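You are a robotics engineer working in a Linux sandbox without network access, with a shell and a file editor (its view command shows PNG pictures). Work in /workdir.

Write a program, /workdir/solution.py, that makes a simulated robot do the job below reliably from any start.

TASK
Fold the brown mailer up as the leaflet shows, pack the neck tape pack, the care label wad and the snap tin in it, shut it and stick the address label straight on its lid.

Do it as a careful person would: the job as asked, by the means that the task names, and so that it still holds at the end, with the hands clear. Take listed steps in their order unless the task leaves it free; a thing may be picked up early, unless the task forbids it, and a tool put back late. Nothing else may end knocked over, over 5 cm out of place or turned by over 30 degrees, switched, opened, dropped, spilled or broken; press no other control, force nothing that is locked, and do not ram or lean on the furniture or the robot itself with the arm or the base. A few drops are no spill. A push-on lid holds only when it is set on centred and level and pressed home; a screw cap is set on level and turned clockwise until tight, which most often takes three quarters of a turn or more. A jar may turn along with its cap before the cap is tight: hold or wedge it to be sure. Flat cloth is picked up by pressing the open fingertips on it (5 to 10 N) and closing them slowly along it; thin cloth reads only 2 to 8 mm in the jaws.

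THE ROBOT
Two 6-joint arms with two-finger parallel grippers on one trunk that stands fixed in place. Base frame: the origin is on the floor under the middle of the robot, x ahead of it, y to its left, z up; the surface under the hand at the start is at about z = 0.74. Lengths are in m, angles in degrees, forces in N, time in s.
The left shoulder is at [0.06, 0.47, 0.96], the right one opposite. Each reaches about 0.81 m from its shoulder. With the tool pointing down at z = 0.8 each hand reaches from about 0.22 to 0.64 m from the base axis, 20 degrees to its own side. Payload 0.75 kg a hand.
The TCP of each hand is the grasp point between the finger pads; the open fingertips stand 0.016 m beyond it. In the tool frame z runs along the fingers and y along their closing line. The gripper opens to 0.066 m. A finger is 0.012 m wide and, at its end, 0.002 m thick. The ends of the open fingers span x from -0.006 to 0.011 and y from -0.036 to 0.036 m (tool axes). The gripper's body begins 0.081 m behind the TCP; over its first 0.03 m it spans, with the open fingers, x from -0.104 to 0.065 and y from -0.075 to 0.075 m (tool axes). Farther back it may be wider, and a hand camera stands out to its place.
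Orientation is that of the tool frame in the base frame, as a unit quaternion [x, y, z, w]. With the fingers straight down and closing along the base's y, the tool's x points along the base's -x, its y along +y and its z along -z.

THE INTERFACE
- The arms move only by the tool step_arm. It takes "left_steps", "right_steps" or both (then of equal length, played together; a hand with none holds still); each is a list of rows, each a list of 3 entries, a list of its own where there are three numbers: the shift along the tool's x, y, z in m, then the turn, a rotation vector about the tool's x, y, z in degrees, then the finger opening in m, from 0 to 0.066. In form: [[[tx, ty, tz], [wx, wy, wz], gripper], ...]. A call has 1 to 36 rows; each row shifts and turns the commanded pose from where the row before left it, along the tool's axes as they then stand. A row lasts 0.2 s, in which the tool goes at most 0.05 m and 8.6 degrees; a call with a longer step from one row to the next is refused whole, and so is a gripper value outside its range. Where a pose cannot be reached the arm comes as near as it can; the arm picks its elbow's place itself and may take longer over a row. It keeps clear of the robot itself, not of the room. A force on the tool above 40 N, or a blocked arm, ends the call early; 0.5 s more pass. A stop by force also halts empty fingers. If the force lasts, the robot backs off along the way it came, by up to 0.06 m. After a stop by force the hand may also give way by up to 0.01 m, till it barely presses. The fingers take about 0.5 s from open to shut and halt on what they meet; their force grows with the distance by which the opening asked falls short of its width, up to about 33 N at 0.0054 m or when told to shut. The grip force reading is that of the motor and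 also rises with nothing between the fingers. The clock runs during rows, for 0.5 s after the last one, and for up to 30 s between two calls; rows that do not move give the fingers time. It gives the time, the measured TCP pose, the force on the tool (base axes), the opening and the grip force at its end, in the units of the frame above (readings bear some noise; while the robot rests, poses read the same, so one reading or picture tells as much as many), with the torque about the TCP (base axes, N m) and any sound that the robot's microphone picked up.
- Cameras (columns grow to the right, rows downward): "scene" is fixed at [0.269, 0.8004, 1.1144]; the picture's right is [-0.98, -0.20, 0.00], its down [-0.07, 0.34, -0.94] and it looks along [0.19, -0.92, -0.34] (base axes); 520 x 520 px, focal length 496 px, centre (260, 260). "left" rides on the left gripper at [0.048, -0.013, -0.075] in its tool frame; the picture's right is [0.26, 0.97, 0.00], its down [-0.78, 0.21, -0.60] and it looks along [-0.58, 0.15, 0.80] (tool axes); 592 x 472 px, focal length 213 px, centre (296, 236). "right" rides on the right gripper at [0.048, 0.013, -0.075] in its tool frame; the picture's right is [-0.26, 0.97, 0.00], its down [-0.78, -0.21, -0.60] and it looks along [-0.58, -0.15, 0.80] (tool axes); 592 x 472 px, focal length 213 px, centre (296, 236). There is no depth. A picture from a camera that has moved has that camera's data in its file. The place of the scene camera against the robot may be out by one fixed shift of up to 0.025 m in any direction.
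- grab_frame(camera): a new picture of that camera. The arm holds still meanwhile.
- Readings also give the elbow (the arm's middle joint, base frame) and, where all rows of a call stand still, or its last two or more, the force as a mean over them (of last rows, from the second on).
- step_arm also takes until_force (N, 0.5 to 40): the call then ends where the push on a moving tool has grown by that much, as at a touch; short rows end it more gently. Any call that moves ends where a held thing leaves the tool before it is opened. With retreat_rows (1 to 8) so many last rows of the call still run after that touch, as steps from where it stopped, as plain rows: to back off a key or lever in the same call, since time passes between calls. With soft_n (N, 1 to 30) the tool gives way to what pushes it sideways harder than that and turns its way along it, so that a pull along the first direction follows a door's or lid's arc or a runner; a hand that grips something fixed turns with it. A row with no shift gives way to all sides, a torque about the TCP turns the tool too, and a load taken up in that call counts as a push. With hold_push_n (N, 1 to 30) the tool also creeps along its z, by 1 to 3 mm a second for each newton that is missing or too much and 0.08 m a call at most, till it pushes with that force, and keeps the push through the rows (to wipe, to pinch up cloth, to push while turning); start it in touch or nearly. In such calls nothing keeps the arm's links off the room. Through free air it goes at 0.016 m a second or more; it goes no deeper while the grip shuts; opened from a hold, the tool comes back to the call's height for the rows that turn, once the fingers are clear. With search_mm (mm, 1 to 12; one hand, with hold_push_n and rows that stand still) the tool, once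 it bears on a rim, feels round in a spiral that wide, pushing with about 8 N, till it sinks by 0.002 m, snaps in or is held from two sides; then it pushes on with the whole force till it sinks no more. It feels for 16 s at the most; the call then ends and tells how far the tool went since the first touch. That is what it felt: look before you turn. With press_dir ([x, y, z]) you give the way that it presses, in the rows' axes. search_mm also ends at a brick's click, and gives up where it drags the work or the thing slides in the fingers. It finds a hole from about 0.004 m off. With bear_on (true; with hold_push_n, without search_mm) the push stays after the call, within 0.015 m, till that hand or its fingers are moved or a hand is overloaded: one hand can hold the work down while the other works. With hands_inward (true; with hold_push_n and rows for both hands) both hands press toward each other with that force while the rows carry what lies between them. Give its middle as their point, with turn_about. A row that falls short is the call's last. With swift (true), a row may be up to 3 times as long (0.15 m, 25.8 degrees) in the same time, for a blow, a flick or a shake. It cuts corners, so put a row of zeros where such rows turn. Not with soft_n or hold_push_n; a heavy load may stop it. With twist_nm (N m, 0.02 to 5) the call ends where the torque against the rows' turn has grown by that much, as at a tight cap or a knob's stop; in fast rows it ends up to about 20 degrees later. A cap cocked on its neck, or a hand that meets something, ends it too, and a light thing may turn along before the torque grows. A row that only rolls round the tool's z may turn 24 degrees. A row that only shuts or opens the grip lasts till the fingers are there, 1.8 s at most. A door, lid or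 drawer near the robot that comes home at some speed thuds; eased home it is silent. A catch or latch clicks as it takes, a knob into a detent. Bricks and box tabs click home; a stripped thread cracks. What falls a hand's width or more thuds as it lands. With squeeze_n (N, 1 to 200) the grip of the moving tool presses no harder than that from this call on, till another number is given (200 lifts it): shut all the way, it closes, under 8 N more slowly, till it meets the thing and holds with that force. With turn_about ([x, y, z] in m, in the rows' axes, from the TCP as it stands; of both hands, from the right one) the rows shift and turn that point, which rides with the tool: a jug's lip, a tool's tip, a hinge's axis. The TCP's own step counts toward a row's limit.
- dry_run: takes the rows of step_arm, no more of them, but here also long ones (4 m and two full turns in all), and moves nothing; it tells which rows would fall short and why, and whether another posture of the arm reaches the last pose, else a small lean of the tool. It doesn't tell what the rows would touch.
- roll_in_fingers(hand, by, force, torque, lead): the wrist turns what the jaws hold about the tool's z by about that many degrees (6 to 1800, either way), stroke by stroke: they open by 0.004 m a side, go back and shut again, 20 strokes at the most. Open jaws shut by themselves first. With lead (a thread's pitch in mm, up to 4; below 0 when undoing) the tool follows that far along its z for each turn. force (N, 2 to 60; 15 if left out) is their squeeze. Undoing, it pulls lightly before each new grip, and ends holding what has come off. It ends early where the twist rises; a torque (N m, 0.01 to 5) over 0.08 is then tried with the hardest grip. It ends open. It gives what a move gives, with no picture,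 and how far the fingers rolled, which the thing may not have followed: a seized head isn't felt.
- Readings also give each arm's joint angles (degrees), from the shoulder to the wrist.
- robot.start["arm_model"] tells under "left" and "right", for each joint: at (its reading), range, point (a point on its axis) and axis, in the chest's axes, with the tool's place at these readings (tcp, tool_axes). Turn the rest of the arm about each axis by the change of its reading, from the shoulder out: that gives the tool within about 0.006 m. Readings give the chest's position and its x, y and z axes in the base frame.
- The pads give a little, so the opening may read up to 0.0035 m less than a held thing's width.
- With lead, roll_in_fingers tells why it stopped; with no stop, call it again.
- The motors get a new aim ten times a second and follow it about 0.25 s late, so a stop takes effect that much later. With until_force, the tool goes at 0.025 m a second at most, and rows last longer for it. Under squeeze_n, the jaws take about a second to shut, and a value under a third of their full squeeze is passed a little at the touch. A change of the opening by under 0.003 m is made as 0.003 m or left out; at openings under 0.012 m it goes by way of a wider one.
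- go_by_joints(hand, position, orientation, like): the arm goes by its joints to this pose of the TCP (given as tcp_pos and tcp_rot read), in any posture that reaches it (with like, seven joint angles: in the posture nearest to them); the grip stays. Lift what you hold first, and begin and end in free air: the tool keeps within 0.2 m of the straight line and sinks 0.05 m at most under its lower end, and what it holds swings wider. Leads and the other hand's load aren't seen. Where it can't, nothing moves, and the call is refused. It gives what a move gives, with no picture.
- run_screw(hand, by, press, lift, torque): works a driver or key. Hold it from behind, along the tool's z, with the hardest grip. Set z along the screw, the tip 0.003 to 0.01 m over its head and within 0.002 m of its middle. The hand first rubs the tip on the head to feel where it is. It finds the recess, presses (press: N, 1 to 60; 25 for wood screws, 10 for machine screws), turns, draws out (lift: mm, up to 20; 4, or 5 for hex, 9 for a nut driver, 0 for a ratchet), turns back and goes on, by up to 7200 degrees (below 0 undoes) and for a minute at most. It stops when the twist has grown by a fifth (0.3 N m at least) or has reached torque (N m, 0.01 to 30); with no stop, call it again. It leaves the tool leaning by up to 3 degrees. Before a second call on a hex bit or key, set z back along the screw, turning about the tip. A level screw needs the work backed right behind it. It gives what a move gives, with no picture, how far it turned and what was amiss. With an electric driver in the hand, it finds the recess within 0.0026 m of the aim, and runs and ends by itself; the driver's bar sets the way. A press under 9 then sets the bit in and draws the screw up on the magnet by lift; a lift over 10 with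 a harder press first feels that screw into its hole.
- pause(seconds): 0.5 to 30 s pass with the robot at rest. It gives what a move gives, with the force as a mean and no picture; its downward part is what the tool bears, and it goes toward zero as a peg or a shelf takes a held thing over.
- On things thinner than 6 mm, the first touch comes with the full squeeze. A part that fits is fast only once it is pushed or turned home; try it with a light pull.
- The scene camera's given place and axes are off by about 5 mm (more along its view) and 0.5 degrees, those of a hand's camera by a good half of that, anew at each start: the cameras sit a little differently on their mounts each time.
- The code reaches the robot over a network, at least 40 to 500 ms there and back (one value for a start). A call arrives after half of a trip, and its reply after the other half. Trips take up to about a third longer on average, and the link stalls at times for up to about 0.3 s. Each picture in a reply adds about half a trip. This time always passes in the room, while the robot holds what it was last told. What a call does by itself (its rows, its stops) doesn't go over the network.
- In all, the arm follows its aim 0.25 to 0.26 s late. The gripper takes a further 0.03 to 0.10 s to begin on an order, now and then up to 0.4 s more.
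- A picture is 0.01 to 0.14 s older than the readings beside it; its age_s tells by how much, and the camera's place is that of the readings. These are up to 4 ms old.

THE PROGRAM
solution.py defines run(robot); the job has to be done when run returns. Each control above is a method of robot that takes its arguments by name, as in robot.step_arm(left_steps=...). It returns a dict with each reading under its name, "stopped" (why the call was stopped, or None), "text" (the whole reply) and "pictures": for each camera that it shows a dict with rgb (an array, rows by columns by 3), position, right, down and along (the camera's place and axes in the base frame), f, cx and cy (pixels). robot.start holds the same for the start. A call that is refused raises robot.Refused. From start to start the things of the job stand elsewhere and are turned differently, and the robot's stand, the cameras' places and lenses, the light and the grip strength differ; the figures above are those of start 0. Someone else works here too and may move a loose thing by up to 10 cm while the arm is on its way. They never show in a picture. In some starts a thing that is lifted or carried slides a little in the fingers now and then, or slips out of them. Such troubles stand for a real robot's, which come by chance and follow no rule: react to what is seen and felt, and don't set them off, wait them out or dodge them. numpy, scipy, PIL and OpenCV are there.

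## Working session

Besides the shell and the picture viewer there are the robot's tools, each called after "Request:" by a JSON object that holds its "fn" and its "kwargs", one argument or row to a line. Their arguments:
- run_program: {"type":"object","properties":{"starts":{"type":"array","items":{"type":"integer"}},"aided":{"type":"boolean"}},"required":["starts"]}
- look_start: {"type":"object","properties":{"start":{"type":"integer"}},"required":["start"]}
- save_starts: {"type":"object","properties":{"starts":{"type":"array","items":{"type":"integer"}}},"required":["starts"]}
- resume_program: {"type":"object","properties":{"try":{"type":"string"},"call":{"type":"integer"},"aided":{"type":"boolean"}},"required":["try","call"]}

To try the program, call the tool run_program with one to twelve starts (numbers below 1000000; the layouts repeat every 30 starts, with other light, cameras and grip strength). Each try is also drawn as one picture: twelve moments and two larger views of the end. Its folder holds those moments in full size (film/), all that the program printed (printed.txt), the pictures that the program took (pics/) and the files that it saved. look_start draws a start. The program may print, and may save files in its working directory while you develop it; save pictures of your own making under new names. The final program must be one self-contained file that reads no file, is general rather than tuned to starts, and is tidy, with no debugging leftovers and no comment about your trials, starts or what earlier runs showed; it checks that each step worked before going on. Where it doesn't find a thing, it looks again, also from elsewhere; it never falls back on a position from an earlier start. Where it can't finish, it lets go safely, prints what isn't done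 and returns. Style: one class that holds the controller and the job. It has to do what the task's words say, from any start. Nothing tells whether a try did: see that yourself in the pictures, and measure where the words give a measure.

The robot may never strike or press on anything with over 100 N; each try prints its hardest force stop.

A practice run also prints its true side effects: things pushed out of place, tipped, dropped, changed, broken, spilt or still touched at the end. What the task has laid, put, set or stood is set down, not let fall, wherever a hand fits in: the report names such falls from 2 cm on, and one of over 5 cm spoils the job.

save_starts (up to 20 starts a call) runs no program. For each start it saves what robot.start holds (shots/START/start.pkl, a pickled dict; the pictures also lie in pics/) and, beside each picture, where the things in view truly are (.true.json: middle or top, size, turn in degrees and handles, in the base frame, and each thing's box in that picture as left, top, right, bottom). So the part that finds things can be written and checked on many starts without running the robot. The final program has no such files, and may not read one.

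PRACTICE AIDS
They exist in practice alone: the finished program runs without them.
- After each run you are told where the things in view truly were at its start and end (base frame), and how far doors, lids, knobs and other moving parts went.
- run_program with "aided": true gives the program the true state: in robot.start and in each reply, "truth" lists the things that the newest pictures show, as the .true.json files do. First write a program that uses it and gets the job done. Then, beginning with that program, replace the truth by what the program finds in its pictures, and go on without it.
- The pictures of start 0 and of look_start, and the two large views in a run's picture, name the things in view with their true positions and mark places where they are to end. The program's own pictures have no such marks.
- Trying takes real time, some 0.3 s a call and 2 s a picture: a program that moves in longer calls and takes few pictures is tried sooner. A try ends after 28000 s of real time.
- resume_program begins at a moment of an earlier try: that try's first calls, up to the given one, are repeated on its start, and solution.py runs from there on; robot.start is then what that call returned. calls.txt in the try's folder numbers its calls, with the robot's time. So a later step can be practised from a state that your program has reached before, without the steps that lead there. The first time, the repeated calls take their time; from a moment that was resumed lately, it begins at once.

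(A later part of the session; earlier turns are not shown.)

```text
truly, at the end (base frame, m): address label middle [0.308, 0.034, 0.804], turned -89.0 degrees; brown mailer left wall top middle [0.312, 0.122, 0.805], turned to 88.5 degrees (shut 90.0, open 0.0); brown mailer right wall top middle [0.316, -0.059, 0.805], turned to 89.6 degrees (shut 90.0, open 0.0); brown mailer left outer wall middle [0.312, 0.125, 0.773], turned to 89.6 degrees (shut 90.0, open 0.0); brown mailer left lid wing middle [0.313, 0.112, 0.779], turned to 93.2 degrees (shut 90.0, open 0.0); brown mailer left inner wall middle [0.312, 0.118, 0.774], turned to 90.9 degrees (shut 90.0, open 0.0); brown mailer right outer wall middle [0.316, -0.062, 0.773], turned to 89.6 degrees (shut 90.0, open 0.0); brown mailer right lid wing middle [0.317, -0.049, 0.779], turned to 92.9 degrees (shut 90.0, open 0.0); brown mailer right inner wall middle [0.316, -0.055, 0.774], turned to 89.7 degrees (shut 90.0, open 0.0); brown mailer lid middle [0.314, 0.031, 0.802], turned to 91.3 degrees (shut 90.0, open 0.0); label feeder middle [0.468, -0.275, 0.777], turned -71.0 degrees; brown mailer front wall middle [0.257, 0.03, 0.773], turned to 89.3 degrees (shut 90.0, open 0.0); brown mailer tuck flap middle [0.26, 0.03, 0.772], turned to 88.3 degrees (shut 90.0, open 0.0); brown mailer back wall middle [0.37, 0.033, 0.773], turned to 91.1 degrees (shut 90.0, open 0.0); trim board middle [0.467, 0.37, 0.744], turned 177.0 degrees; pressing cloth middle [0.47, -0.509, 0.762], its own corners [[0.421, -0.591, 0.75], [0.524, -0.583, 0.748], [0.528, -0.434, 0.767], [0.391, -0.445, 0.796]], 35% lying open
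truly, parts that move: brown mailer back wall turns from 90 (shut) to 0 (open) degrees: -0 at the start, -0 to 163.2 on the way, 91.1 at the end; brown mailer right back ear turns from 90 (shut) to 0 (open) degrees: 0 at the start, -43.4 to 145.2 on the way, 89.5 at the end; brown mailer right outer wall turns from 90 (shut) to 0 (open) degrees: -0 at the start, -1.9 to 90.4 on the way, 89.6 at the end; brown mailer lid turns from 90 (shut) to 0 (open) degrees: -0 at the start, -57.6 to 91.4 on the way, 91.3 at the end; brown mailer front wall turns from 90 (shut) to 0 (open) degrees: 0 at the start, 0 to 155.3 on the way, 89.3 at the end; brown mailer left back ear turns from 90 (shut) to 0 (open) degrees: 0 at the start, -78.8 to 145.9 on the way, 89.5 at the end; brown mailer left outer wall turns from 90 (shut) to 0 (open) degrees: -0 at the start, -2.8 to 90.4 on the way, 89.6 at the end; brown mailer right wall top turns from 90 (shut) to 0 (open) degrees: 0 at the start, 0 to 98.2 on the way, 89.6 at the end

start 9: the program ran to its end; ended at 538 s after 252 calls; force stops 0; side effects: tp box lid is still touched; tp box left dust is still touched; picture: runs/106_start9/film.png
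truly, at the start (base frame, m): brown mailer middle [0.392, 0.172, 0.741], turned -65.0 degrees; neck tape pack middle [0.551, 0.43, 0.756], turned -117.0 degrees; brown mailer inside top [0.395, 0.174, 0.743], turned -65.0 degrees; care label wad middle [0.425, 0.487, 0.757], turned -110.0 degrees; snap tin middle [0.485, 0.455, 0.757], turned -114.0 degrees; address label middle [0.415, -0.206, 0.816], turned -69.0 degrees; brown mailer right front ear middle [0.362, 0.031, 0.741], turned to -0.0 degrees (shut 90.0, open 0.0); brown mailer front wall middle [0.312, 0.135, 0.741], turned to 0.0 degrees (shut 90.0, open 0.0); brown mailer right outer wall middle [0.444, 0.059, 0.741], turned to -0.0 degrees (shut 90.0, open 0.0); brown mailer right wall top middle [0.459, 0.027, 0.741], turned to 0.0 degrees (shut 90.0, open 0.0); brown mailer right inner wall middle [0.474, -0.004, 0.741], turned to 0.0 degrees (shut 90.0, open 0.0); brown mailer left inner wall middle [0.309, 0.348, 0.741], turned to 0.0 degrees (shut 90.0, open 0.0); trim board middle [0.489, 0.458, 0.744], turned -114.0 degrees; brown mailer left front ear middle [0.264, 0.24, 0.741], turned to -0.0 degrees (shut 90.0, open 0.0); brown mailer left wall top middle [0.324, 0.317, 0.741], turned to 0.0 degrees (shut 90.0, open 0.0); brown mailer left back ear middle [0.421, 0.313, 0.741], turned to 0.0 degrees (shut 90.0, open 0.0)
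truly, at the end (base frame, m): brown mailer middle [0.336, 0.066, 0.856], turned -90.0 degrees; neck tape pack middle [0.551, 0.43, 0.756], turned -117.0 degrees; care label wad middle [0.425, 0.487, 0.757], turned -110.0 degrees; snap tin middle [0.485, 0.455, 0.757], turned -114.0 degrees; address label middle [0.415, -0.206, 0.816], turned -69.0 degrees; brown mailer left lid wing middle [0.478, 0.172, 0.903], turned to 6.4 degrees (shut 90.0, open 0.0); brown mailer front wall middle [0.279, 0.066, 0.913], turned to 49.1 degrees (shut 90.0, open 0.0); brown mailer lid middle [0.479, 0.067, 0.901], turned to -1.2 degrees (shut 90.0, open 0.0); brown mailer right front ear middle [0.279, -0.049, 0.912], turned to 0.0 degrees (shut 90.0, open 0.0); brown mailer left back ear middle [0.409, 0.181, 0.847], turned to -1.3 degrees (shut 90.0, open 0.0); brown mailer tuck flap middle [0.545, 0.067, 0.951], turned to 0.0 degrees (shut 90.0, open 0.0); brown mailer back wall middle [0.41, 0.066, 0.849], turned to 65.8 degrees (shut 90.0, open 0.0); brown mailer right outer wall middle [0.336, -0.059, 0.856], turned to -0.0 degrees (shut 90.0, open 0.0); brown mailer left outer wall middle [0.335, 0.191, 0.856], turned to 0.6 degrees (shut 90.0, open 0.0); brown mailer left front ear middle [0.279, 0.181, 0.911], turned to 0.9 degrees (shut 90.0, open 0.0); brown mailer left wall top middle [0.335, 0.226, 0.856], turned to 0.0 degrees (shut 90.0, open 0.0)
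truly, parts that move: brown mailer right front ear turns from 90 (shut) to 0 (open) degrees: -0 at the start, -0 to -0 on the way, 0 at the end; brown mailer front wall turns from 90 (shut) to 0 (open) degrees: 0 at the start, 0 to 102 on the way, 49.1 at the end; brown mailer right outer wall turns from 90 (shut) to 0 (open) degrees: -0 at the start, -0 to 0.8 on the way, -0 at the end; brown mailer right wall top turns from 90 (shut) to 0 (open) degrees: 0 at the start, 0 to 0.2 on the way, 0.2 at the end; brown mailer right inner wall turns from 90 (shut) to 0 (open) degrees: 0 at the start, 0 to 0 on the way, -0 at the end; brown mailer left inner wall turns from 90 (shut) to 0 (open) degrees: 0 at the start, 0 to 0 on the way, -0 at the end; brown mailer left front ear turns from 90 (shut) to 0 (open) degrees: -0 at the start, -0 to 1 on the way, 0.9 at the end; brown mailer left wall top turns from 90 (shut) to 0 (open) degrees: 0 at the start, 0 to 0 on the way, 0 at the end

start 10: the program ran to its end; ended at 16 s after 12 calls; force stops 0; side effects: none; picture: runs/106_start10/film.png
truly, at the start (base frame, m): brown mailer middle [0.319, 0.017, 0.741], turned -99.0 degrees; neck tape pack middle [0.433, 0.306, 0.756], turned 135.0 degrees; brown mailer inside top [0.323, 0.017, 0.743], turned -99.0 degrees; care label wad middle [0.525, 0.408, 0.757], turned 142.0 degrees; snap tin middle [0.477, 0.361, 0.757], turned 138.0 degrees; address label middle [0.386, -0.215, 0.816], turned -121.0 degrees; brown mailer left inner wall middle [0.348, 0.209, 0.741], turned to 0.0 degrees (shut 90.0, open 0.0); brown mailer left wall top middle [0.343, 0.175, 0.741], turned to 0.0 degrees (shut 90.0, open 0.0); trim board middle [0.478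, 0.356, 0.744], turned 138.0 degrees; brown mailer left outer wall middle [0.337, 0.141, 0.741], turned to -0.0 degrees (shut 90.0, open 0.0); brown mailer right outer wall middle [0.3, -0.106, 0.741], turned to -0.0 degrees (shut 90.0, open 0.0); brown mailer front wall middle [0.232, 0.03, 0.741], turned to 0.0 degrees (shut 90.0, open 0.0); brown mailer right front ear middle [0.216, -0.083, 0.741], turned to -0.0 degrees (shut 90.0, open 0.0); brown mailer left front ear middle [0.25, 0.144, 0.741], turned to -0.0 degrees (shut 90.0, open 0.0); brown mailer right wall top middle [0.295, -0.141, 0.741], turned to 0.0 degrees (shut 90.0, open 0.0); brown mailer back wall middle [0.406, 0.004, 0.741], turned to -0.0 degrees (shut 90.0, open 0.0)
truly, at the end (base frame, m): brown mailer middle [0.319, 0.017, 0.741], turned -99.0 degrees; neck tape pack middle [0.433, 0.306, 0.756], turned 135.0 degrees; brown mailer inside top [0.323, 0.017, 0.743], turned -99.0 degrees; care label wad middle [0.525, 0.408, 0.757], turned 142.0 degrees; snap tin middle [0.477, 0.361, 0.757], turned 138.0 degrees; address label middle [0.386, -0.215, 0.816], turned -121.0 degrees; brown mailer right outer wall middle [0.3, -0.106, 0.741], turned to -0.0 degrees (shut 90.0, open 0.0); brown mailer right front ear middle [0.216, -0.083, 0.741], turned to -0.0 degrees (shut 90.0, open 0.0); brown mailer right wall top middle [0.295, -0.141, 0.741], turned to 0.0 degrees (shut 90.0, open 0.0); brown mailer front wall middle [0.232, 0.03, 0.741], turned to 0.0 degrees (shut 90.0, open 0.0); brown mailer right inner wall middle [0.29, -0.175, 0.741], turned to 0.0 degrees (shut 90.0, open 0.0); brown mailer right back ear middle [0.387, -0.109, 0.741], turned to 0.0 degrees (shut 90.0,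 open 0.0); brown mailer back wall middle [0.406, 0.004, 0.741], turned to -0.0 degrees (shut 90.0, open 0.0); brown mailer left front ear middle [0.25, 0.144, 0.741], turned to -0.0 degrees (shut 90.0, open 0.0); brown mailer right lid wing middle [0.476, -0.113, 0.741], turned to 0.0 degrees (shut 90.0, open 0.0); brown mailer left outer wall middle [0.337, 0.141, 0.741], turned to -0.0 degrees (shut 90.0, open 0.0)
truly, parts that move: brown mailer left inner wall turns from 90 (shut) to 0 (open) degrees: 0 at the start, 0 to 0 on the way, 0 at the end; brown mailer left wall top turns from 90 (shut) to 0 (open) degrees: 0 at the start, 0 to 0 on the way, 0 at the end; brown mailer left outer wall turns from 90 (shut) to 0 (open) degrees: -0 at the start, -0 to -0 on the way, -0 at the end; brown mailer right outer wall turns from 90 (shut) to 0 (open) degrees: -0 at the start, -0 to -0 on the way, -0 at the end; brown mailer front wall turns from 90 (shut) to 0 (open) degrees: 0 at the start, 0 to 0 on the way, 0 at the end; brown mailer right front ear turns from 90 (shut) to 0 (open) degrees: -0 at the start, -0 to -0 on the way, -0 at the end; brown mailer left front ear turns from 90 (shut) to 0 (open) degrees: -0 at the start, -0 to -0 on the way, -0 at the end; brown mailer right wall top turns from 90 (shut) to 0 (open) degrees: 0 at the start, 0 to 0 on the way, 0 at the end

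start 12: the program ran to its end; ended at 1416 s after 723 calls; force stops 0; side effects: none; picture: runs/106_start12/film.png
truly, at the start (base frame, m): brown mailer middle [0.319, 0.144, 0.741], turned -128.0 degrees; neck tape pack middle [0.52, 0.379, 0.756], turned -165.0 degrees; brown mailer inside top [0.322, 0.142, 0.743], turned -128.0 degrees; care label wad middle [0.478, 0.51, 0.757], turned -158.0 degrees; snap tin middle [0.495, 0.445, 0.757], turned -162.0 degrees; address label middle [0.374, -0.208, 0.816], turned -57.0 degrees; brown mailer right outer wall middle [0.243, 0.046, 0.741], turned to -0.0 degrees (shut 90.0, open 0.0); brown mailer right back ear middle [0.317, 0.001, 0.741], turned to 0.0 degrees (shut 90.0, open 0.0); brown mailer right wall top middle [0.221, 0.018, 0.741], turned to 0.0 degrees (shut 90.0, open 0.0); brown mailer right inner wall middle [0.2, -0.009, 0.741], turned to 0.0 degrees (shut 90.0, open 0.0); brown mailer right front ear middle [0.18, 0.107, 0.741], turned to -0.0 degrees (shut 90.0, open 0.0); brown mailer back wall middle [0.389, 0.091, 0.741], turned to -0.0 degrees (shut 90.0, open 0.0); brown mailer front wall middle [0.25, 0.198, 0.741], turned to 0.0 degrees (shut 90.0, open 0.0); brown mailer right lid wing middle [0.393, -0.046, 0.741], turned to 0.0 degrees (shut 90.0, open 0.0); brown mailer lid middle [0.457, 0.038, 0.741], turned to -0.0 degrees (shut 90.0, open 0.0); brown mailer left back ear middle [0.458, 0.182, 0.741], turned to 0.0 degrees (shut 90.0, open 0.0)
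truly, at the end (base frame, m): address label middle [0.345, 0.074, 0.804], turned -92.0 degrees; brown mailer right wall top middle [0.345, -0.016, 0.805], turned to 89.1 degrees (shut 90.0, open 0.0); brown mailer left wall top middle [0.35, 0.164, 0.805], turned to 87.1 degrees (shut 90.0, open 0.0); brown mailer left outer wall middle [0.35, 0.167, 0.773], turned to 89.6 degrees (shut 90.0, open 0.0); brown mailer right outer wall middle [0.345, -0.02, 0.773], turned to 89.6 degrees (shut 90.0, open 0.0); brown mailer right lid wing middle [0.346, -0.008, 0.779], turned to 89.1 degrees (shut 90.0, open 0.0); label feeder middle [0.425, -0.174, 0.777], turned -57.0 degrees; brown mailer left lid wing middle [0.35, 0.155, 0.779], turned to 93.2 degrees (shut 90.0, open 0.0); brown mailer left inner wall middle [0.349, 0.16, 0.774], turned to 92.2 degrees (shut 90.0, open 0.0); brown mailer right inner wall middle [0.345, -0.012, 0.774], turned to 90.3 degrees (shut 90.0, open 0.0); brown mailer lid middle [0.348, 0.074, 0.802], turned to 91.4 degrees (shut 90.0, open 0.0); brown mailer front wall middle [0.291, 0.075, 0.773], turned to 89.3 degrees (shut 90.0, open 0.0); brown mailer tuck flap middle [0.294, 0.075, 0.772], turned to 88.2 degrees (shut 90.0, open 0.0); brown mailer back wall middle [0.403, 0.073, 0.773], turned to 91.1 degrees (shut 90.0, open 0.0); trim board middle [0.5, 0.444, 0.744], turned -162.0 degrees; pressing cloth middle [0.47, -0.409, 0.762], its own corners [[0.421, -0.491, 0.75], [0.524, -0.483, 0.748], [0.528, -0.334, 0.767], [0.391, -0.345, 0.796]], 35% lying open
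truly, parts that move: brown mailer right outer wall turns from 90 (shut) to 0 (open) degrees: -0 at the start, -2.7 to 90.4 on the way, 89.6 at the end; brown mailer right back ear turns from 90 (shut) to 0 (open) degrees: 0 at the start, -42.7 to 145.3 on the way, 89.5 at the end; brown mailer right wall top turns from 90 (shut) to 0 (open) degrees: 0 at the start, -0.2 to 99.9 on the way, 89.1 at the end; brown mailer right inner wall turns from 90 (shut) to 0 (open) degrees: 0 at the start, -0.4 to 112.9 on the way, 90.3 at the end; brown mailer right front ear turns from 90 (shut) to 0 (open) degrees: -0 at the start, -61.9 to 142.7 on the way, 89.5 at the end; brown mailer back wall turns from 90 (shut) to 0 (open) degrees: -0 at the start, -0 to 163 on the way, 91.1 at the end; brown mailer front wall turns from 90 (shut) to 0 (open) degrees: 0 at the start, 0 to 158.3 on the way, 89.3 at the end; brown mailer right lid wing turns from 90 (shut) to 0 (open) degrees: 0 at the start, 0 to 157.8 on the way, 89.1 at the end

start 13: the program ran to its end; ended at 1366 s after 725 calls; force stops 0; side effects: none; picture: runs/106_start13/film.png
truly, at the start (base frame, m): brown mailer middle [0.312, -0.04, 0.741], turned -108.0 degrees; neck tape pack middle [0.492, 0.367, 0.756], turned -2.0 degrees; brown mailer inside top [0.316, -0.041, 0.743], turned -108.0 degrees; care label wad middle [0.495, 0.229, 0.757], turned 5.0 degrees; snap tin middle [0.497, 0.296, 0.757], turned 1.0 degrees; address label middle [0.369, -0.339, 0.816], turned -97.0 degrees; brown mailer left inner wall middle [0.372, 0.145, 0.741], turned to 0.0 degrees (shut 90.0, open 0.0); brown mailer left wall top middle [0.361, 0.112, 0.741], turned to 0.0 degrees (shut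 90.0, open 0.0); brown mailer left outer wall middle [0.351, 0.079, 0.741], turned to -0.0 degrees (shut 90.0, open 0.0); brown mailer left front ear middle [0.265, 0.096, 0.741], turned to -0.0 degrees (shut 90.0, open 0.0); trim board middle [0.493, 0.299, 0.744], turned 1.0 degrees; brown mailer left back ear middle [0.43, 0.042, 0.741], turned to 0.0 degrees (shut 90.0, open 0.0); brown mailer front wall middle [0.229, -0.013, 0.741], turned to 0.0 degrees (shut 90.0, open 0.0); brown mailer right outer wall middle [0.273, -0.159, 0.741], turned to -0.0 degrees (shut 90.0, open 0.0); brown mailer right front ear middle [0.194, -0.122, 0.741], turned to -0.0 degrees (shut 90.0, open 0.0); brown mailer back wall middle [0.396, -0.067, 0.741], turned to -0.0 degrees (shut 90.0, open 0.0)
truly, at the end (base frame, m): address label middle [0.35, 0.059, 0.804], turned -86.0 degrees; brown mailer right wall top middle [0.354, -0.029, 0.805], turned to 87.7 degrees (shut 90.0, open 0.0); brown mailer left wall top middle [0.342, 0.151, 0.805], turned to 89.9 degrees (shut 90.0, open 0.0); brown mailer right outer wall middle [0.355, -0.032, 0.773], turned to 89.6 degrees (shut 90.0, open 0.0); brown mailer left outer wall middle [0.342, 0.154, 0.773], turned to 89.6 degrees (shut 90.0, open 0.0); brown mailer right lid wing middle [0.355, -0.02, 0.779], turned to 90.8 degrees (shut 90.0, open 0.0); brown mailer right inner wall middle [0.354, -0.025, 0.774], turned to 91.7 degrees (shut 90.0, open 0.0); brown mailer left lid wing middle [0.343, 0.142, 0.779], turned to 92.5 degrees (shut 90.0, open 0.0); brown mailer left inner wall middle [0.342, 0.147, 0.774], turned to 89.5 degrees (shut 90.0, open 0.0); brown mailer lid middle [0.348, 0.061, 0.802], turned to 91.3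 degrees (shut 90.0, open 0.0); brown mailer front wall middle [0.291, 0.057, 0.773], turned to 89.3 degrees (shut 90.0, open 0.0); brown mailer tuck flap middle [0.294, 0.057, 0.772], turned to 88.3 degrees (shut 90.0, open 0.0); trim board middle [0.493, 0.299, 0.744], turned 1.0 degrees; brown mailer back wall middle [0.404, 0.065, 0.773], turned to 91.1 degrees (shut 90.0, open 0.0); label feeder middle [0.429, -0.347, 0.777], turned -97.0 degrees; mailer leaflet middle [0.749, 0.015, 0.873], turned -72.0 degrees
truly, parts that move: brown mailer left inner wall turns from 90 (shut) to 0 (open) degrees: 0 at the start, -5.2 to 113.7 on the way, 89.5 at the end; brown mailer left wall top turns from 90 (shut) to 0 (open) degrees: 0 at the start, -4.9 to 99.6 on the way, 89.9 at the end; brown mailer left outer wall turns from 90 (shut) to 0 (open) degrees: -0 at the start, -1.4 to 90.3 on the way, 89.6 at the end; brown mailer left front ear turns from 90 (shut) to 0 (open) degrees: -0 at the start, -34.1 to 144.4 on the way, 89.5 at the end; brown mailer left back ear turns from 90 (shut) to 0 (open) degrees: 0 at the start, -78.8 to 144.8 on the way, 89.5 at the end; brown mailer front wall turns from 90 (shut) to 0 (open) degrees: 0 at the start, 0 to 160.5 on the way, 89.3 at the end; brown mailer right outer wall turns from 90 (shut) to 0 (open) degrees: -0 at the start, -4 to 90.4 on the way, 89.6 at the end; brown mailer right front ear turns from 90 (shut) to 0 (open) degrees: -0 at the start, -69.7 to 141.7 on the way, 89.5 at the end

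start 14: the program ran to its end; ended at 1509 s after 696 calls; force stops 0; side effects: none; picture: runs/106_start14/film.png
truly, at the start (base frame, m): brown mailer middle [0.308, 0.073, 0.741], turned -100.0 degrees; neck tape pack middle [0.298, 0.396, 0.756], turned 105.0 degrees; brown mailer inside top [0.312, 0.072, 0.743], turned -100.0 degrees; care label wad middle [0.429, 0.439, 0.757], turned 112.0 degrees; snap tin middle [0.364, 0.422, 0.757], turned 108.0 degrees; address label middle [0.407, -0.193, 0.816], turned -117.0 degrees; brown mailer right outer wall middle [0.286, -0.05, 0.741], turned to -0.0 degrees (shut 90.0, open 0.0); brown mailer right front ear middle [0.202, -0.025, 0.741], turned to -0.0 degrees (shut 90.0, open 0.0); brown mailer right wall top middle [0.279, -0.085, 0.741], turned to 0.0 degrees (shut 90.0, open 0.0); brown mailer front wall middle [0.221, 0.088, 0.741], turned to 0.0 degrees (shut 90.0, open 0.0); brown mailer right back ear middle [0.373, -0.056, 0.741], turned to 0.0 degrees (shut 90.0, open 0.0); brown mailer back wall middle [0.394, 0.057, 0.741], turned to -0.0 degrees (shut 90.0, open 0.0); brown mailer right inner wall middle [0.273, -0.118, 0.741], turned to 0.0 degrees (shut 90.0, open 0.0); brown mailer right lid wing middle [0.461, -0.062, 0.741], turned to 0.0 degrees (shut 90.0, open 0.0); brown mailer left outer wall middle [0.33, 0.196, 0.741], turned to -0.0 degrees (shut 90.0, open 0.0); brown mailer lid middle [0.479, 0.042, 0.741], turned to -0.0 degrees (shut 90.0, open 0.0)
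truly, at the end (base frame, m): address label middle [0.344, 0.053, 0.804], turned -86.0 degrees; brown mailer right wall top middle [0.355, -0.038, 0.804], turned to 94.4 degrees (shut 90.0, open 0.0); brown mailer left wall top middle [0.341, 0.141, 0.805], turned to 88.9 degrees (shut 90.0, open 0.0); brown mailer right outer wall middle [0.355, -0.042, 0.773], turned to 89.6 degrees (shut 90.0, open 0.0); brown mailer left outer wall middle [0.341, 0.145, 0.773], turned to 89.6 degrees (shut 90.0, open 0.0); brown mailer right lid wing middle [0.355, -0.031, 0.779], turned to 88.8 degrees (shut 90.0, open 0.0); brown mailer right inner wall middle [0.355, -0.035, 0.773], turned to 85.2 degrees (shut 90.0, open 0.0); brown mailer left lid wing middle [0.343, 0.132, 0.779], turned to 92.5 degrees (shut 90.0, open 0.0); brown mailer left inner wall middle [0.342, 0.138, 0.774], turned to 90.5 degrees (shut 90.0, open 0.0); label feeder middle [0.461, -0.221, 0.777], turned -117.0 degrees; brown mailer lid middle [0.348, 0.052, 0.802], turned to 91.2 degrees (shut 90.0, open 0.0); trim board middle [0.362, 0.417, 0.744], turned 108.0 degrees; brown mailer front wall middle [0.291, 0.047, 0.773], turned to 89.2 degrees (shut 90.0, open 0.0); brown mailer tuck flap middle [0.294, 0.047, 0.772], turned to 88.3 degrees (shut 90.0, open 0.0); brown mailer back wall middle [0.404, 0.056, 0.773], turned to 91.2 degrees (shut 90.0, open 0.0); pressing cloth middle [0.471, -0.458, 0.762], its own corners [[0.421, -0.541, 0.75], [0.525, -0.533, 0.748], [0.528, -0.384, 0.767], [0.392, -0.395, 0.796]], 35% lying open
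truly, parts that move: brown mailer right outer wall turns from 90 (shut) to 0 (open) degrees: -0 at the start, -1.1 to 90.3 on the way, 89.6 at the end; brown mailer right front ear turns from 90 (shut) to 0 (open) degrees: -0 at the start, -54.5 to 143.6 on the way, 89.5 at the end; brown mailer right wall top turns from 90 (shut) to 0 (open) degrees: 0 at the start, -0.1 to 98.6 on the way, 94.4 at the end; brown mailer front wall turns from 90 (shut) to 0 (open) degrees: 0 at the start, 0 to 155 on the way, 89.2 at the end; brown mailer right back ear turns from 90 (shut) to 0 (open) degrees: 0 at the start, -42.6 to 144.6 on the way, 89.5 at the end; brown mailer back wall turns from 90 (shut) to 0 (open) degrees: -0 at the start, -0 to 163 on the way, 91.2 at the end; brown mailer right inner wall turns from 90 (shut) to 0 (open) degrees: 0 at the start, -0.1 to 112.1 on the way, 85.2 at the end; brown mailer right lid wing turns from 90 (shut) to 0 (open) degrees: 0 at the start, 0 to 157 on the way, 88.8 at the end

start 17: the program ran to its end; ended at 1555 s after 739 calls; force stops 0; side effects: none; picture: runs/106_start17/film.png
truly, at the start (base frame, m): brown mailer middle [0.351, 0.128, 0.741], turned -71.0 degrees; neck tape pack middle [0.351, 0.501, 0.756], turned 11.0 degrees; brown mailer inside top [0.355, 0.13, 0.743], turned -71.0 degrees; care label wad middle [0.383, 0.367, 0.757], turned 18.0 degrees; snap tin middle [0.371, 0.433, 0.757], turned 14.0 degrees; address label middle [0.364, -0.214, 0.816], turned -67.0 degrees; brown mailer right front ear middle [0.307, -0.009, 0.741], turned to -0.0 degrees (shut 90.0, open 0.0); brown mailer front wall middle [0.268, 0.099, 0.741], turned to 0.0 degrees (shut 90.0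, open 0.0); brown mailer right outer wall middle [0.392, 0.01, 0.741], turned to -0.0 degrees (shut 90.0, open 0.0); brown mailer right wall top middle [0.404, -0.023, 0.741], turned to 0.0 degrees (shut 90.0, open 0.0); brown mailer right inner wall middle [0.415, -0.055, 0.741], turned to 0.0 degrees (shut 90.0, open 0.0); trim board middle [0.367, 0.435, 0.744], turned 14.0 degrees; brown mailer left inner wall middle [0.287, 0.311, 0.741], turned to 0.0 degrees (shut 90.0, open 0.0); brown mailer right back ear middle [0.471, 0.048, 0.741], turned to 0.0 degrees (shut 90.0, open 0.0); brown mailer left front ear middle [0.231, 0.208, 0.741], turned to -0.0 degrees (shut 90.0, open 0.0); brown mailer back wall middle [0.434, 0.157, 0.741], turned to -0.0 degrees (shut 90.0, open 0.0)
truly, at the end (base frame, m): address label middle [0.404, 0.101, 0.804], turned -80.0 degrees; brown mailer left wall top middle [0.382, 0.198, 0.805], turned to 88.0 degrees (shut 90.0, open 0.0); brown mailer right wall top middle [0.415, 0.021, 0.805], turned to 86.2 degrees (shut 90.0, open 0.0); label feeder middle [0.42, -0.191, 0.777], turned -68.0 degrees; brown mailer left outer wall middle [0.382, 0.201, 0.773], turned to 89.6 degrees (shut 90.0, open 0.0); brown mailer left lid wing middle [0.385, 0.19, 0.779], turned to 91.3 degrees (shut 90.0, open 0.0); brown mailer left inner wall middle [0.383, 0.194, 0.774], turned to 91.4 degrees (shut 90.0, open 0.0); brown mailer right outer wall middle [0.416, 0.017, 0.773], turned to 89.6 degrees (shut 90.0, open 0.0); brown mailer right inner wall middle [0.414, 0.024, 0.774], turned to 93.1 degrees (shut 90.0, open 0.0); brown mailer right lid wing middle [0.414, 0.032, 0.779], turned to 97.3 degrees (shut 90.0, open 0.0); trim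 board middle [0.394, 0.435, 0.744], turned 28.0 degrees; brown mailer lid middle [0.399, 0.109, 0.802], turned to 91.2 degrees (shut 90.0, open 0.0); brown mailer front wall middle [0.343, 0.099, 0.773], turned to 89.2 degrees (shut 90.0, open 0.0); brown mailer tuck flap middle [0.346, 0.1, 0.772], turned to 88.4 degrees (shut 90.0, open 0.0); brown mailer back wall middle [0.454, 0.12, 0.773], turned to 91.2 degrees (shut 90.0, open 0.0); mailer leaflet middle [0.743, -0.005, 0.873], turned -102.0 degrees
truly, parts that move: brown mailer right front ear turns from 90 (shut) to 0 (open) degrees: -0 at the start, -64.2 to 139.1 on the way, 89.5 at the end; brown mailer front wall turns from 90 (shut) to 0 (open) degrees: 0 at the start, 0 to 158.9 on the way, 89.2 at the end; brown mailer right outer wall turns from 90 (shut) to 0 (open) degrees: -0 at the start, -4.4 to 90.4 on the way, 89.6 at the end; brown mailer right wall top turns from 90 (shut) to 0 (open) degrees: 0 at the start, -0.7 to 98.3 on the way, 86.2 at the end; brown mailer right inner wall turns from 90 (shut) to 0 (open) degrees: 0 at the start, 0 to 109.8 on the way, 93.1 at the end; brown mailer left inner wall turns from 90 (shut) to 0 (open) degrees: 0 at the start, -0.3 to 113 on the way, 91.4 at the end; brown mailer right back ear turns from 90 (shut) to 0 (open) degrees: 0 at the start, -45.3 to 144.4 on the way, 89.5 at the end; brown mailer left front ear turns from 90 (shut) to 0 (open) degrees: -0 at the start, -31.9 to 143.4 on the way, 89.5 at the end
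```

```bash
cd /workdir; cat sum.sh; ./sum.sh 106 2>&1 | cut -c1-260 | head -120
```

```text
#!/bin/bash
cd /workdir; for D in $(ls -d runs/*/ | sort | tail -${1:-1}); do echo "== $D $(grep MARK $D/out.txt | awk '{printf "%s:%s ",$2,$4}') shifts=$(grep -c shift $D/out.txt)"; grep "ERROR\|SETBACK" $D/out.txt | cut -c1-250; done
== runs/023_start5/  shifts=0
== runs/024_start5/ wing:60 end:73  shifts=0
== runs/025_start5/ back1:76 back2:79  shifts=0
== runs/026_start5/ back2:100  shifts=0
== runs/027_start5/  shifts=0
== runs/028_start5/ back:95 drag:104 front80:120  shifts=0
== runs/029_start5/  shifts=0
== runs/030_start5/  shifts=0
== runs/031_start5/  shifts=0
== runs/032_start5/  shifts=0
== runs/033_start5/ b174:163  shifts=0
== runs/034_start5/  shifts=0
== runs/035_start5/  shifts=0
== runs/036_start5/ pinched:95 tipped:113  shifts=0
== runs/037_start5/  shifts=0
== runs/038_start5/ front:136 front2:159  shifts=0
== runs/039_start5/ front:124 front2:149  shifts=0
== runs/040_start5/ front3:188 ear1:225  shifts=0
== runs/041_start5/  shifts=0
== runs/042_start5/ dragged:199 ears:229  shifts=0
== runs/043_start5/ pried:242 raised:257 rest:262  shifts=0
== runs/044_start5/  shifts=0
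== runs/045_start5/ r150:275 r180:280 shut:282  shifts=0
== runs/046_start5/ dragged:48 wing:64 lid:77  shifts=0
== runs/047_start5/  shifts=0
== runs/048_start5/  shifts=0
== runs/049_start5/ lid:78  shifts=0
== runs/050_start5/ front:87 raised:97 walls:109  shifts=0
== runs/051_start5/ lears:123 ears:137  shifts=0
== runs/052_start5/  shifts=0
== runs/053_start5/ lears:140 ears:171 side:195 r120:198 squared:208  shifts=0
== runs/054_start5/ shut:220 off:228  shifts=0
== runs/055_start5/  shifts=0
== runs/056_start5/ squared:204 r120:207 r180:217 shut:220  shifts=0
== runs/057_start5/  shifts=0
== runs/058_start5/ deep:120  shifts=0
== runs/059_start5/ walls:133 lears:164 ears:195 side:218 squared:227 r120:231 r180:241 shut:244  shifts=0
== runs/060_start5/ r120:239 r160:248 squared:257 r180:261 shut:263 down:271  shifts=0
== runs/061_start5/ walls:141 lears:174 ears:207 side:231 r120:235 r180:248 shut:250 down:256  shifts=0
== runs/062_start5/ shut:256 off:263  shifts=0
== runs/063_start5/ r180:251 shut:253 down:257  shifts=0
== runs/064_start5/ left:256 side:293  shifts=0
== runs/065_start5/ side:283 r120:287 locked:300 right:308  shifts=0
== runs/066_start5/ tuck:328 bent:337 lwing:347  shifts=0
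== runs/067_start5/ wings:384 pinned:392  shifts=0
== runs/068_start5/ pressed:414 shut:425  shifts=0
== runs/069_start5/ pressed:414 shut:425  shifts=0
== runs/070_start5/ pressed:414 shut:425  shifts=0
== runs/071_start5/  shifts=0
== runs/072_start5/ label:445  shifts=0
== runs/073_start5/ under:434 label:451  shifts=0
== runs/074_start5/  shifts=0
== runs/075_start5/  shifts=0
== runs/076_start5/  shifts=0
== runs/077_start5/ in:435 shut:438 label:447  shifts=0
== runs/078_start5/ in:434 shut:439 label:452  shifts=0
== runs/079_start5/ down:465 laid:482  shifts=0
== runs/080_start5/ packed:460  shifts=0
== runs/081_start8/ cal:50  shifts=1
ERROR Setback('the left hand missed the lid') run:1539 > perform:1452 > raise_walls:1110 > take_lid:1038 > pinch:946 > check:940
== runs/082_start8/ cal:50  shifts=1
ERROR Setback('the right hand missed the front wall') run:1543 > perform:1456 > raise_walls:1115 > take_front:1061 > pinch:946 > check:940
== runs/083_start8/  shifts=1
ERROR Setback("the lid's wing did not lift") run:1556 > go:1553 > <lambda>:1545 > perform:1461 > raise_walls:1118 > lift_wing:1017 > check:940
== runs/084_start8/ walls:155 lears:188 ears:221  shifts=1
== runs/085_start8/  shifts=0
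== runs/086_start8/  shifts=0
== runs/087_start1/ cal:50  shifts=3
ERROR Setback('the left hand cannot reach [0.5 0.2 0.8]') run:1583 > go:1580 > <lambda>:1572 > perform:1478 > raise_walls:1138 > take_lid:1033 > play:443 > move:376 > rows_to:340
== runs/087_start12/ cal:50  shifts=3
ERROR Setback('the left wing flap did not lift') run:1583 > go:1580 > <lambda>:1572 > perform:1478 > raise_walls:1137 > lift_wing:1017 > pry:1001
== runs/087_start8/ cal:50 walls:154 lears:187 ears:220 left:262 right:309 lwing:351 wings:383  shifts=1
== runs/088_start0/ cal:50 walls:160 lears:204 ears:248 left:288 right:350 lwing:392 wings:422  shifts=2
== runs/088_start1/ cal:50 walls:164 lears:208 ears:276  shifts=4
ERROR Setback('the tabs of the left wall did not click home') run:1637 > go:1634 > <lambda>:1627 > perform:1532 > roll_left_wall:1315 > finish_roll:1329 > lock_side:1284 > check:985
== runs/088_start12/ cal:50 walls:182 lears:238  shifts=4
ERROR Setback('the right hand cannot reach [ 0.3 -0.   0.8]') run:1637 > go:1634 > <lambda>:1626 > perform:1532 > fold_ear:1221 > play:443 > move:376 > rows_to:340
== runs/088_start9/ cal:46 walls:170 lears:214 ears:282  shifts=4
ERROR Setback('the tabs of the left wall did not click home') run:1637 > go:1634 > <lambda>:1627 > perform:1532 > roll_left_wall:1315 > finish_roll:1329 > lock_side:1284 > check:985
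== runs/089_start9/ walls:173 lears:229  shifts=3
== runs/090_start9/ ears:303  shifts=2
ERROR Setback('the tabs of the left wall did not click home') run:1645 > go:1642 > <lambda>:1635 > perform:1540 > roll_left_wall:1323 > finish_roll:1337 > lock_side:1292 > check:990
== runs/091_start9/ left:361 right:423  shifts=1
== runs/092_start9/  shifts=0
ERROR Setback('the tabs of the left wall did not click home') run:1657 > go:1654 > <lambda>:1647 > perform:1552 > roll_left_wall:1333 > lock_side:1301 > check:991
== runs/093_start9/  shifts=0
ERROR Setback('the tabs of the left wall did not click home') run:1667 > go:1653 > <lambda>:1646 > perform:1551 > roll_left_wall:1334 > finish_roll:1348 > lock_side:1301 > check:991
== runs/094_start9/ left:399  shifts=0
== runs/095_start9/ left:387  shifts=1
ERROR Setback('the tabs of the right wall did not click home') run:1672 > go:1669 > <lambda>:1662 > roll_right_wall:1572 > finish_right_wall:1358 > finish_roll:1366 > check:991
== runs/096_start9/ right:474  shifts=1
== runs/097_start8/  shifts=0
ERROR Setback('the snap tin was not found') run:1936 > go:1933 > <lambda>:1925 > perform:1803 > pack:1720 > seek:1095
== runs/098_start8/ packed:467 shut:516 done:581  shifts=1
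== runs/099_start1/ cal:46 walls:177 lears:231 ears:297 left:382  shifts=7
ERROR Setback('the tabs of the right wall did not click home') run:1942 > go:1939 > <lambda>:1930 > roll_right_wall:1814 > finish_right_wall:1520 > finish_roll:1534 > check:1147
== runs/099_start11/ cal:44 walls:174 lears:228 ears:294 left:366 right:445 lwing:487 wings:519 packed:599 shut:648 done:710  shifts=7
== runs/099_start12/ cal:46 walls:178 lears:232 ears:298  shifts=6
ERROR Setback('the tabs of the left wall did not click home') run:1942 > go:1939 > <lambda>:1930 > perform:1809 > roll_left_wall:1510 > finish_roll:1534 > check:1147
== runs/099_start17/ cal:46 walls:176 lears:230 ears:296  shifts=6
ERROR Setback('the tabs of the left wall did not click home') run:1942 > go:1939 > <lambda>:1930 > perform:1809 > roll_left_wall:1510 > finish_roll:1534 > check:1147
== runs/099_start2/ cal:46 walls:164 lears:206 ears:248  shifts=1
ERROR Setback('the tabs of the left wall did not click home') run:1942 > go:1939 > <lambda>:1930 > perform:1809 > roll_left_wall:1510 > finish_roll:1534 > check:1147
== runs/099_start3/ cal:46 walls:227 lears:281 ears:347 left:417 right:495 lwing:534 wings:565 packed:654 shut:706 done:769  shifts=10
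== runs/099_start4/ cal:46 walls:203 lears:245 ears:311 left:393 right:473 lwing:514 wings:546 packed:637 shut:677 done:741  shifts=8
== runs/100_start2/  shifts=0
ERROR RuntimeError('no mark') run:1973 > nextstep:1953 > which:1951
== runs/101_start2/  shifts=0
== runs/102_start2/  shifts=0
== runs/103_start2/  shifts=0
== runs/104_start2/  shifts=0
== runs/105_start2/ left:322 right:402  shifts=1
== runs/106_start0/ cal:46 walls:166 lbe:187 lears:208 rbe:229 ears:250 left:323 right:400 lwing:442 wings:473 packed:563 shut:615 done:678  shifts=4
== runs/106_start1/ cal:46 walls:163 lbe:196 lears:217 rbe:250 ears:283 left:367 right:444 lwing:485 wings:517 packed:590 shut:639 done:700  shifts=8
== runs/106_start10/  shifts=0
ERROR Setback('the left hand cannot reach [ 0.3 -0.   0.8]') run:2114 > nextstep:2113 > go:2096 > find_everything:1927 > survey:1087 > sight_blank:1071 > move:398 > rows_to:362
== runs/106_start12/ cal:46 walls:186 lbe:219 lears:240 rbe:273 ears:306 left:389 right:469 lwing:510 wings:541 packed:613 shut:665 done:723  shifts=8
== runs/106_start13/ cal:46 walls:191 lbe:212 lears:233 rbe:254 ears:275 left:364 right:445 lwing:486 wings:529 packed:609 shut:661 done:725  shifts=6
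== runs/106_start14/ cal:48 walls:152 lbe:173 lears:194 rbe:227 ears:260 left:361 right:431 lwing:471 wings:513 packed:580 shut:630 done:696  shifts=6
    SETBACK the mailer is not as it should be
```

```bash
cd /workdir && for s in 9 10; do echo == $s; tail -n 25 runs/106_start$s/printed.txt | cut -c1-300; ls runs/106_start$s; done
```

```text
== 9
cal.pkl
calls.txt
film
film.png
find36.pkl
find38.pkl
out.txt
pics
printed.txt
s001.png
s002.png
s003.png
s004.png
s005.png
s006.png
s007.png
s008.png
s009.png
s010.png
s011.png
s012.png
s013.png
s014.png
s015.png
s016.png
s017.png
s018.png
s019.png
s020.png
s021.png
s022.png
s023.png
s024.png
s025.png
s026.png
s027.png
s028.png
s029.png
s030.png
s031.png
s032.png
s033.png
s034.png
s035.png
s036.png
s037.png
s038.png
s039.png
s040.png
s041.png
s042.png
s043.png
s044.png
s045.png
solution.py
trace.txt
view105.pkl
view107.pkl
view115.pkl
view117.pkl
view126.pkl
view147.pkl
view156.pkl
view161.pkl
view171.pkl
view180.pkl
view189.pkl
view202.pkl
view211.pkl
view220.pkl
view232.pkl
view241.pkl
view250.pkl
view42.pkl
view57.pkl
view72.pkl
view78.pkl
view86.pkl
view88.pkl
view94.pkl
view96.pkl
== 10
calls.txt
film
film.png
out.txt
pics
printed.txt
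solution.py
trace.txt
```

```bash
cd /workdir && ./sum.sh 12 | cut -c1-220 | tail -22; echo; cut -c1-230 runs/106_start9/out.txt | tail -75
```

```text
== runs/106_start0/ cal:46 walls:166 lbe:187 lears:208 rbe:229 ears:250 left:323 right:400 lwing:442 wings:473 packed:563 shut:615 done:678  shifts=4
== runs/106_start1/ cal:46 walls:163 lbe:196 lears:217 rbe:250 ears:283 left:367 right:444 lwing:485 wings:517 packed:590 shut:639 done:700  shifts=8
== runs/106_start10/  shifts=0
ERROR Setback('the left hand cannot reach [ 0.3 -0.   0.8]') run:2114 > nextstep:2113 > go:2096 > find_everything:1927 > survey:1087 > sight_blank:1071 > move:398 > rows_to:362
== runs/106_start12/ cal:46 walls:186 lbe:219 lears:240 rbe:273 ears:306 left:389 right:469 lwing:510 wings:541 packed:613 shut:665 done:723  shifts=8
== runs/106_start13/ cal:46 walls:191 lbe:212 lears:233 rbe:254 ears:275 left:364 right:445 lwing:486 wings:529 packed:609 shut:661 done:725  shifts=6
== runs/106_start14/ cal:48 walls:152 lbe:173 lears:194 rbe:227 ears:260 left:361 right:431 lwing:471 wings:513 packed:580 shut:630 done:696  shifts=6
    SETBACK the mailer is not as it should be
== runs/106_start17/ cal:46 walls:200 lbe:221 lears:242 rbe:275 ears:308 left:392 right:472 lwing:514 wings:546 packed:622 shut:674 done:739  shifts=8
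== runs/106_start5/ cal:46 walls:159 lbe:180 lears:201 rbe:222 ears:243 left:314 right:394 lwing:436 wings:468 packed:540 shut:589 done:653  shifts=3
== runs/106_start6/ cal:46 walls:175 lbe:208 lears:241 rbe:274 ears:295 left:366 right:447 lwing:487 wings:519 packed:613 shut:650 done:713  shifts=6
== runs/106_start7/ cal:46 walls:147 lbe:168 lears:189 rbe:210 ears:231 left:338 right:414 lwing:455 wings:487 packed:557 shut:609 done:671  shifts=3
    SETBACK the left hand missed the side flap
== runs/106_start8/ cal:46 walls:160 lbe:181 lears:202 rbe:223 ears:244 left:353 right:421 lwing:460 wings:491 packed:562 shut:599 done:661  shifts=1
    SETBACK the left hand missed the side flap
== runs/106_start9/ cal:42  shifts=2
    SETBACK the mailer is not as it should be
    SETBACK the right hand missed the front wall
    SETBACK the right hand missed the front wall
ERROR Setback('the right hand missed the front wall') run:2114 > nextstep:2113 > go:2096 > persist:1924 > perform:1913 > raise_walls:1387 > take_front:1314 > pinch:1168 > check:1162

[42] see box [0.392, 0.172, 0.741] 25 t0  | l[-19.7 191.9 169.8] F[ 5  1 -2] r[ -21.4 -189.5  169.6] F[-10  -8   0]
      fit 1.0 [394.3 174.8  25.2] {}
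MARK cal call 42 t 85.5
    shift [394.3 174.8  25.2] [300.  60.   0.]
[57] see box [0.317, 0.068, 0.742] 5 t0  | l[-25.4 181.9 170.3] F[ 5 -3 -2] r[ -57.6 -196.4  171.1] F[ 5  6 -1]
      fit 0.99 [320.1  70.8   5.3] {}
    shift [320.1  70.8   5.3] [320.  60.   0.]
[72] see box [0.318, 0.059, 0.742] 1 t0  | l[-17.7 189.4 170.6] F[ 5 -3 -2] r[ -23.4 -191.1  171. ] F[ 6  5 -2]
      fit 1.0 [320.9  62.1   1.6] {}
    STAGE 'raise_walls') [320.9  62.1   1.6] ('right room', 9)
[78] see box [0.317, 0.059, 0.742] 1 t0  | l[183.4 123.9  52.2] F[-9  4  1] r[165.  -30.4   7.7] F[ 2  3 15]
      fit 0.98 [319.5  61.5   1.5] {}
[86] see box [0.318, 0.059, 0.742] 1 t0  | l[178.1 106.   66.8] F[ 8 -5 -4] r[165.2 -30.5   8. ] F[ 1  0 18]
      fit 0.9 [320.4  61.8   0.6] {'left wing': -0.3}
[88] see box [0.318, 0.059, 0.742] 1 t0  | l[180.8 122.1  48.2] F[ 2 -1  3] r[165.5 -30.4   8. ] F[ 1  0 16]
      fit 0.96 [320.1  61.5   0.7] {}
[94] see box [0.319, 0.059, 0.742] 0 t0  | l[180.3 105.2  66.2] F[ 8 -5 -4] r[165.  -30.5   7.8] F[ 1 -1 17]
      fit 0.91 [321.5  62.6   0.1] {'left wing': -0.5}
[96] see box [0.319, 0.059, 0.742] 0 t0  | l[184.3 124.5  48.9] F[ 3 -2  3] r[165.2 -30.4   7.8] F[ 2  0 17]
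      fit 0.92 [321.3  62.4   0.1] {}
[105] see box [0.32, 0.06, 0.742] -1 t0  | l[175.5 107.9  66.2] F[ 9 -5 -3] r[164.6 -30.3   8.2] F[ 3  2 18]
      fit 0.92 [322.6  63.8  -0.6] {'left wing': -0.5}
[107] see box [0.32, 0.06, 0.742] -1 t0  | l[178.2 126.8  48.7] F[ 2 -1  3] r[165.  -30.    8.3] F[ 3  1 17]
      fit 0.87 [322.3  63.6  -0.6] {}
[115] see box [0.32, 0.061, 0.742] -1 t0 lw=2 | l[181.8 103.3  68.2] F[ 9 -5 -2] r[165.1 -30.6   7.9] F[ 2  0 18]
      fit 0.93 [322.6  63.9  -0.7] {'left wing': 1.0}
[117] see box [0.32, 0.061, 0.742] -1 t0 lw=2 | l[179.6 124.5  49. ] F[ 2 -2  4] r[165.1 -30.2   7.9] F[ 1 -1 16]
      fit 0.92 [322.6  63.6  -0.7] {}
[126] see box [0.321, 0.061, 0.742] -1 t0 lw=28 | l[183.2 103.9  70. ] F[ 8 -5 -4] r[164.8 -29.9   7.8] F[ 2 -2 17]
      fit 0.91 [323.2  64.1  -1.1] {'left wing': 27.5}
    pinch lid's wing 2.0
[141] up box [0.318, 0.063, 0.742] 1 t0 B=90 L=-2 lw=19 | l[ 45.6 103.7 123.5] F[ 8 -4 -8] r[-33.5 -26.5   6.4] F[-2  1 17]
    pinch lid 2.0
[147] see box [0.318, 0.064, 0.741] 1 t0 B=60 L=3 lw=5 | l[112.4  61.1 106.6] F[ 8 -2  0] r[-32.4 -28.4   6.4] F[-1  1 17]
      fit 1.01 [321.2  66.8   0.7] {'back': 61.8}
[152] 138 box [0.321, 0.066, 0.741] -2 t0 B=136 L=-10 lfe=1 lbe=-2 lw=6 | l[-17.3  63.9  90. ] F[ 0 -3 14] r[ -21.8 -189.4  170. ] F[ 5  5 -2]
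[156] see box [0.321, 0.069, 0.846] 1 t23 B=61 L=-1 lfe=1? lbe=-1 rbe=-1? lw=7 | l[151.3  62.7 155.7] F[-7  2  2] r[-129.2  -57.8  196.6] F[ 0 -8  0]
      fit 0 [318.2  71.3   0.9] {'floor': 23.1, 'back': 59.7, 'lift': 83.5}
    pinch front wall 2.6
[161] see box [0.323, 0.07, 0.746] 0 t4 F=88 B=70 L=-4 lfe=1? lbe=-1 rbe=-1 ro=1 lw=7 | l[110.5  60.7 108.6] F[ 8  0 -3] r[-25.6 -39.5  46.7] F[-2 -2 -3]
      fit 0.38 [323.6  73.6   0.1] {'front': 90.0}
    SETBACK the mailer is not as it should be
[171] see box [0.318, 0.068, 0.741] 1 t0 F=50? B=61? lfe=1 lbe=-1? rbe=-1? lw=16 | l[-22.8 191.8 170.3] F[ 5 -1 -2] r[ -25.3 -189.5  170.5] F[ 5  6 -1]
      fit 0.98 [321.7  70.5   1.4] {'back': 61.1, 'lid': 0.3, 'front': 49.4, 'left wing': 16.7}
    STAGE 'raise_walls') [321.7  70.5   1.4] ('right room', 9)
    pinch lid 2.0
[180] see box [0.318, 0.067, 0.741] 1 t0 F=50 B=64 lfe=1? lbe=-1 rbe=-1 lw=7 | l[104.9  66.2 103.5] F[ 5 -1  0] r[ -1.5 -27.2   6.4] F[ 4  8 14]
      fit 0.98 [321.6  70.3   1.2] {'back': 64.8}
[185] 138 box [0.318, 0.068, 0.741] 1 t0 F=50 B=133 L=-11 lfe=1 lbe=-1 rbe=-1? lw=5 | l[-14.9  66.4  89.4] F[ 0  0 11] r[ -19.8 -190.4  169.7] F[ 4  5 -1]
[189] see box [0.328, 0.067, 0.852] 1 t26 F=50 B=64 L=-1 lfe=1? lbe=-1 rbe=-1? lo=1 lw=6 | l[145.3  67.2 156.7] F[-8  2  0] r[-130.4  -54.2  194.8] F[ 2 -8  1]
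      fit 0 [324.3  72.    0.4] {'floor': 26.2, 'back': 63.1, 'lift': 85.2}
    pinch front wall 0.0
    SETBACK the right hand missed the front wall
[202] see box [0.322, 0.068, 0.741] 1 t0 F=49? B=64? L=-1? lfe=1 lbe=-1? rbe=-1? lw=15 | l[-18.1 190.  172.3] F[ 6 -2 -3] r[ -22.5 -188.2  169.4] F[ 2 -1  3]
      fit 0.97 [325.4  71.3   0.8] {'back': 64.7, 'lid': -1.4, 'front': 48.5, 'left wing': 15.4}
    STAGE 'raise_walls') [325.4  71.3   0.8] ('right room', 9)
    pinch lid 2.0
[211] see box [0.321, 0.067, 0.741] 1 t0 F=49 B=64 L=-1 lfe=1? lbe=-1 rbe=-1 lw=7 | l[107.7  65.5 105.9] F[-8  1  2] r[ -1.2 -26.6   6.1] F[ 2  4 11]
      fit 0.97 [324.7  70.6   0.7] {'back': 65.0}
[216] 138 box [0.324, 0.066, 0.741] 0 t0 F=49 B=136 L=-12 lfe=1 lbe=-2 rbe=-1? lw=5 | l[-15.8  64.7  89.1] F[-1 -1 14] r[ -22.3 -191.   170.2] F[5 4 0]
[220] see box [0.33, 0.069, 0.853] 1 t28 F=49 B=66 L=-1 lfe=1? lbe=-1 rbe=-1? lw=6 | l[150.   67.3 156.4] F[-8  2  1] r[-130.2  -58.   195.6] F[ 0 -8  1]
      fit 0 [323.5  72.7  -0.1] {'floor': 29.7, 'back': 67.7, 'lift': 82.7}
    pinch front wall 0.0
    SETBACK the right hand missed the front wall
[232] see box [0.326, 0.068, 0.741] 0 t0 F=49? B=65? L=-1? lfe=1 lbe=-1? rbe=-1? lw=15 | l[-22.9 191.8 171.2] F[ 5 -2 -2] r[ -26.1 -188.8  170.9] F[2 0 3]
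      fit 1.02 [329.   71.1   0.4] {'back': 65.1, 'lid': -0.5, 'front': 48.6, 'left wing': 15.5}
    STAGE 'raise_walls') [329.   71.1   0.4] ('right room', 9)
    pinch lid 2.0
[241] see box [0.325, 0.067, 0.741] 0 t0 F=49 B=64 lfe=1? lbe=-1 rbe=-1 lw=7 | l[104.4  66.4 103.5] F[-8  2  4] r[ -0.5 -25.8   6.5] F[ 3  7 14]
      fit 0.96 [328.5  70.6   0.3] {'back': 65.3}
[246] 138 box [0.325, 0.067, 0.741] 0 t0 F=49 B=133 L=-11 lfe=1 lbe=-1 rbe=-1? lw=5 | l[-13.7  66.5  89.4] F[ 0 -1 11] r[ -20.  -191.5  172.1] F[ 4  4 -2]
[250] see box [0.335, 0.066, 0.856] 0 t28 F=49 B=66 L=-1 lfe=1? lbe=-1 rbe=-1? lw=6 | l[146.2  68.2 157.8] F[-7  2  1] r[-132.6  -54.1  196.9] F[ 0 -8  2]
      fit 0 [330.4  68.7   0.2] {'floor': 28.0, 'back': 65.2, 'lift': 88.3}
    pinch front wall 0.0
ERROR Setback('the right hand missed the front wall') run:2114 > nextstep:2113 > go:2096 > persist:1924 > perform:1913 > raise_walls:1387 > take_front:1314 > pinch:1168 > check:1162
```

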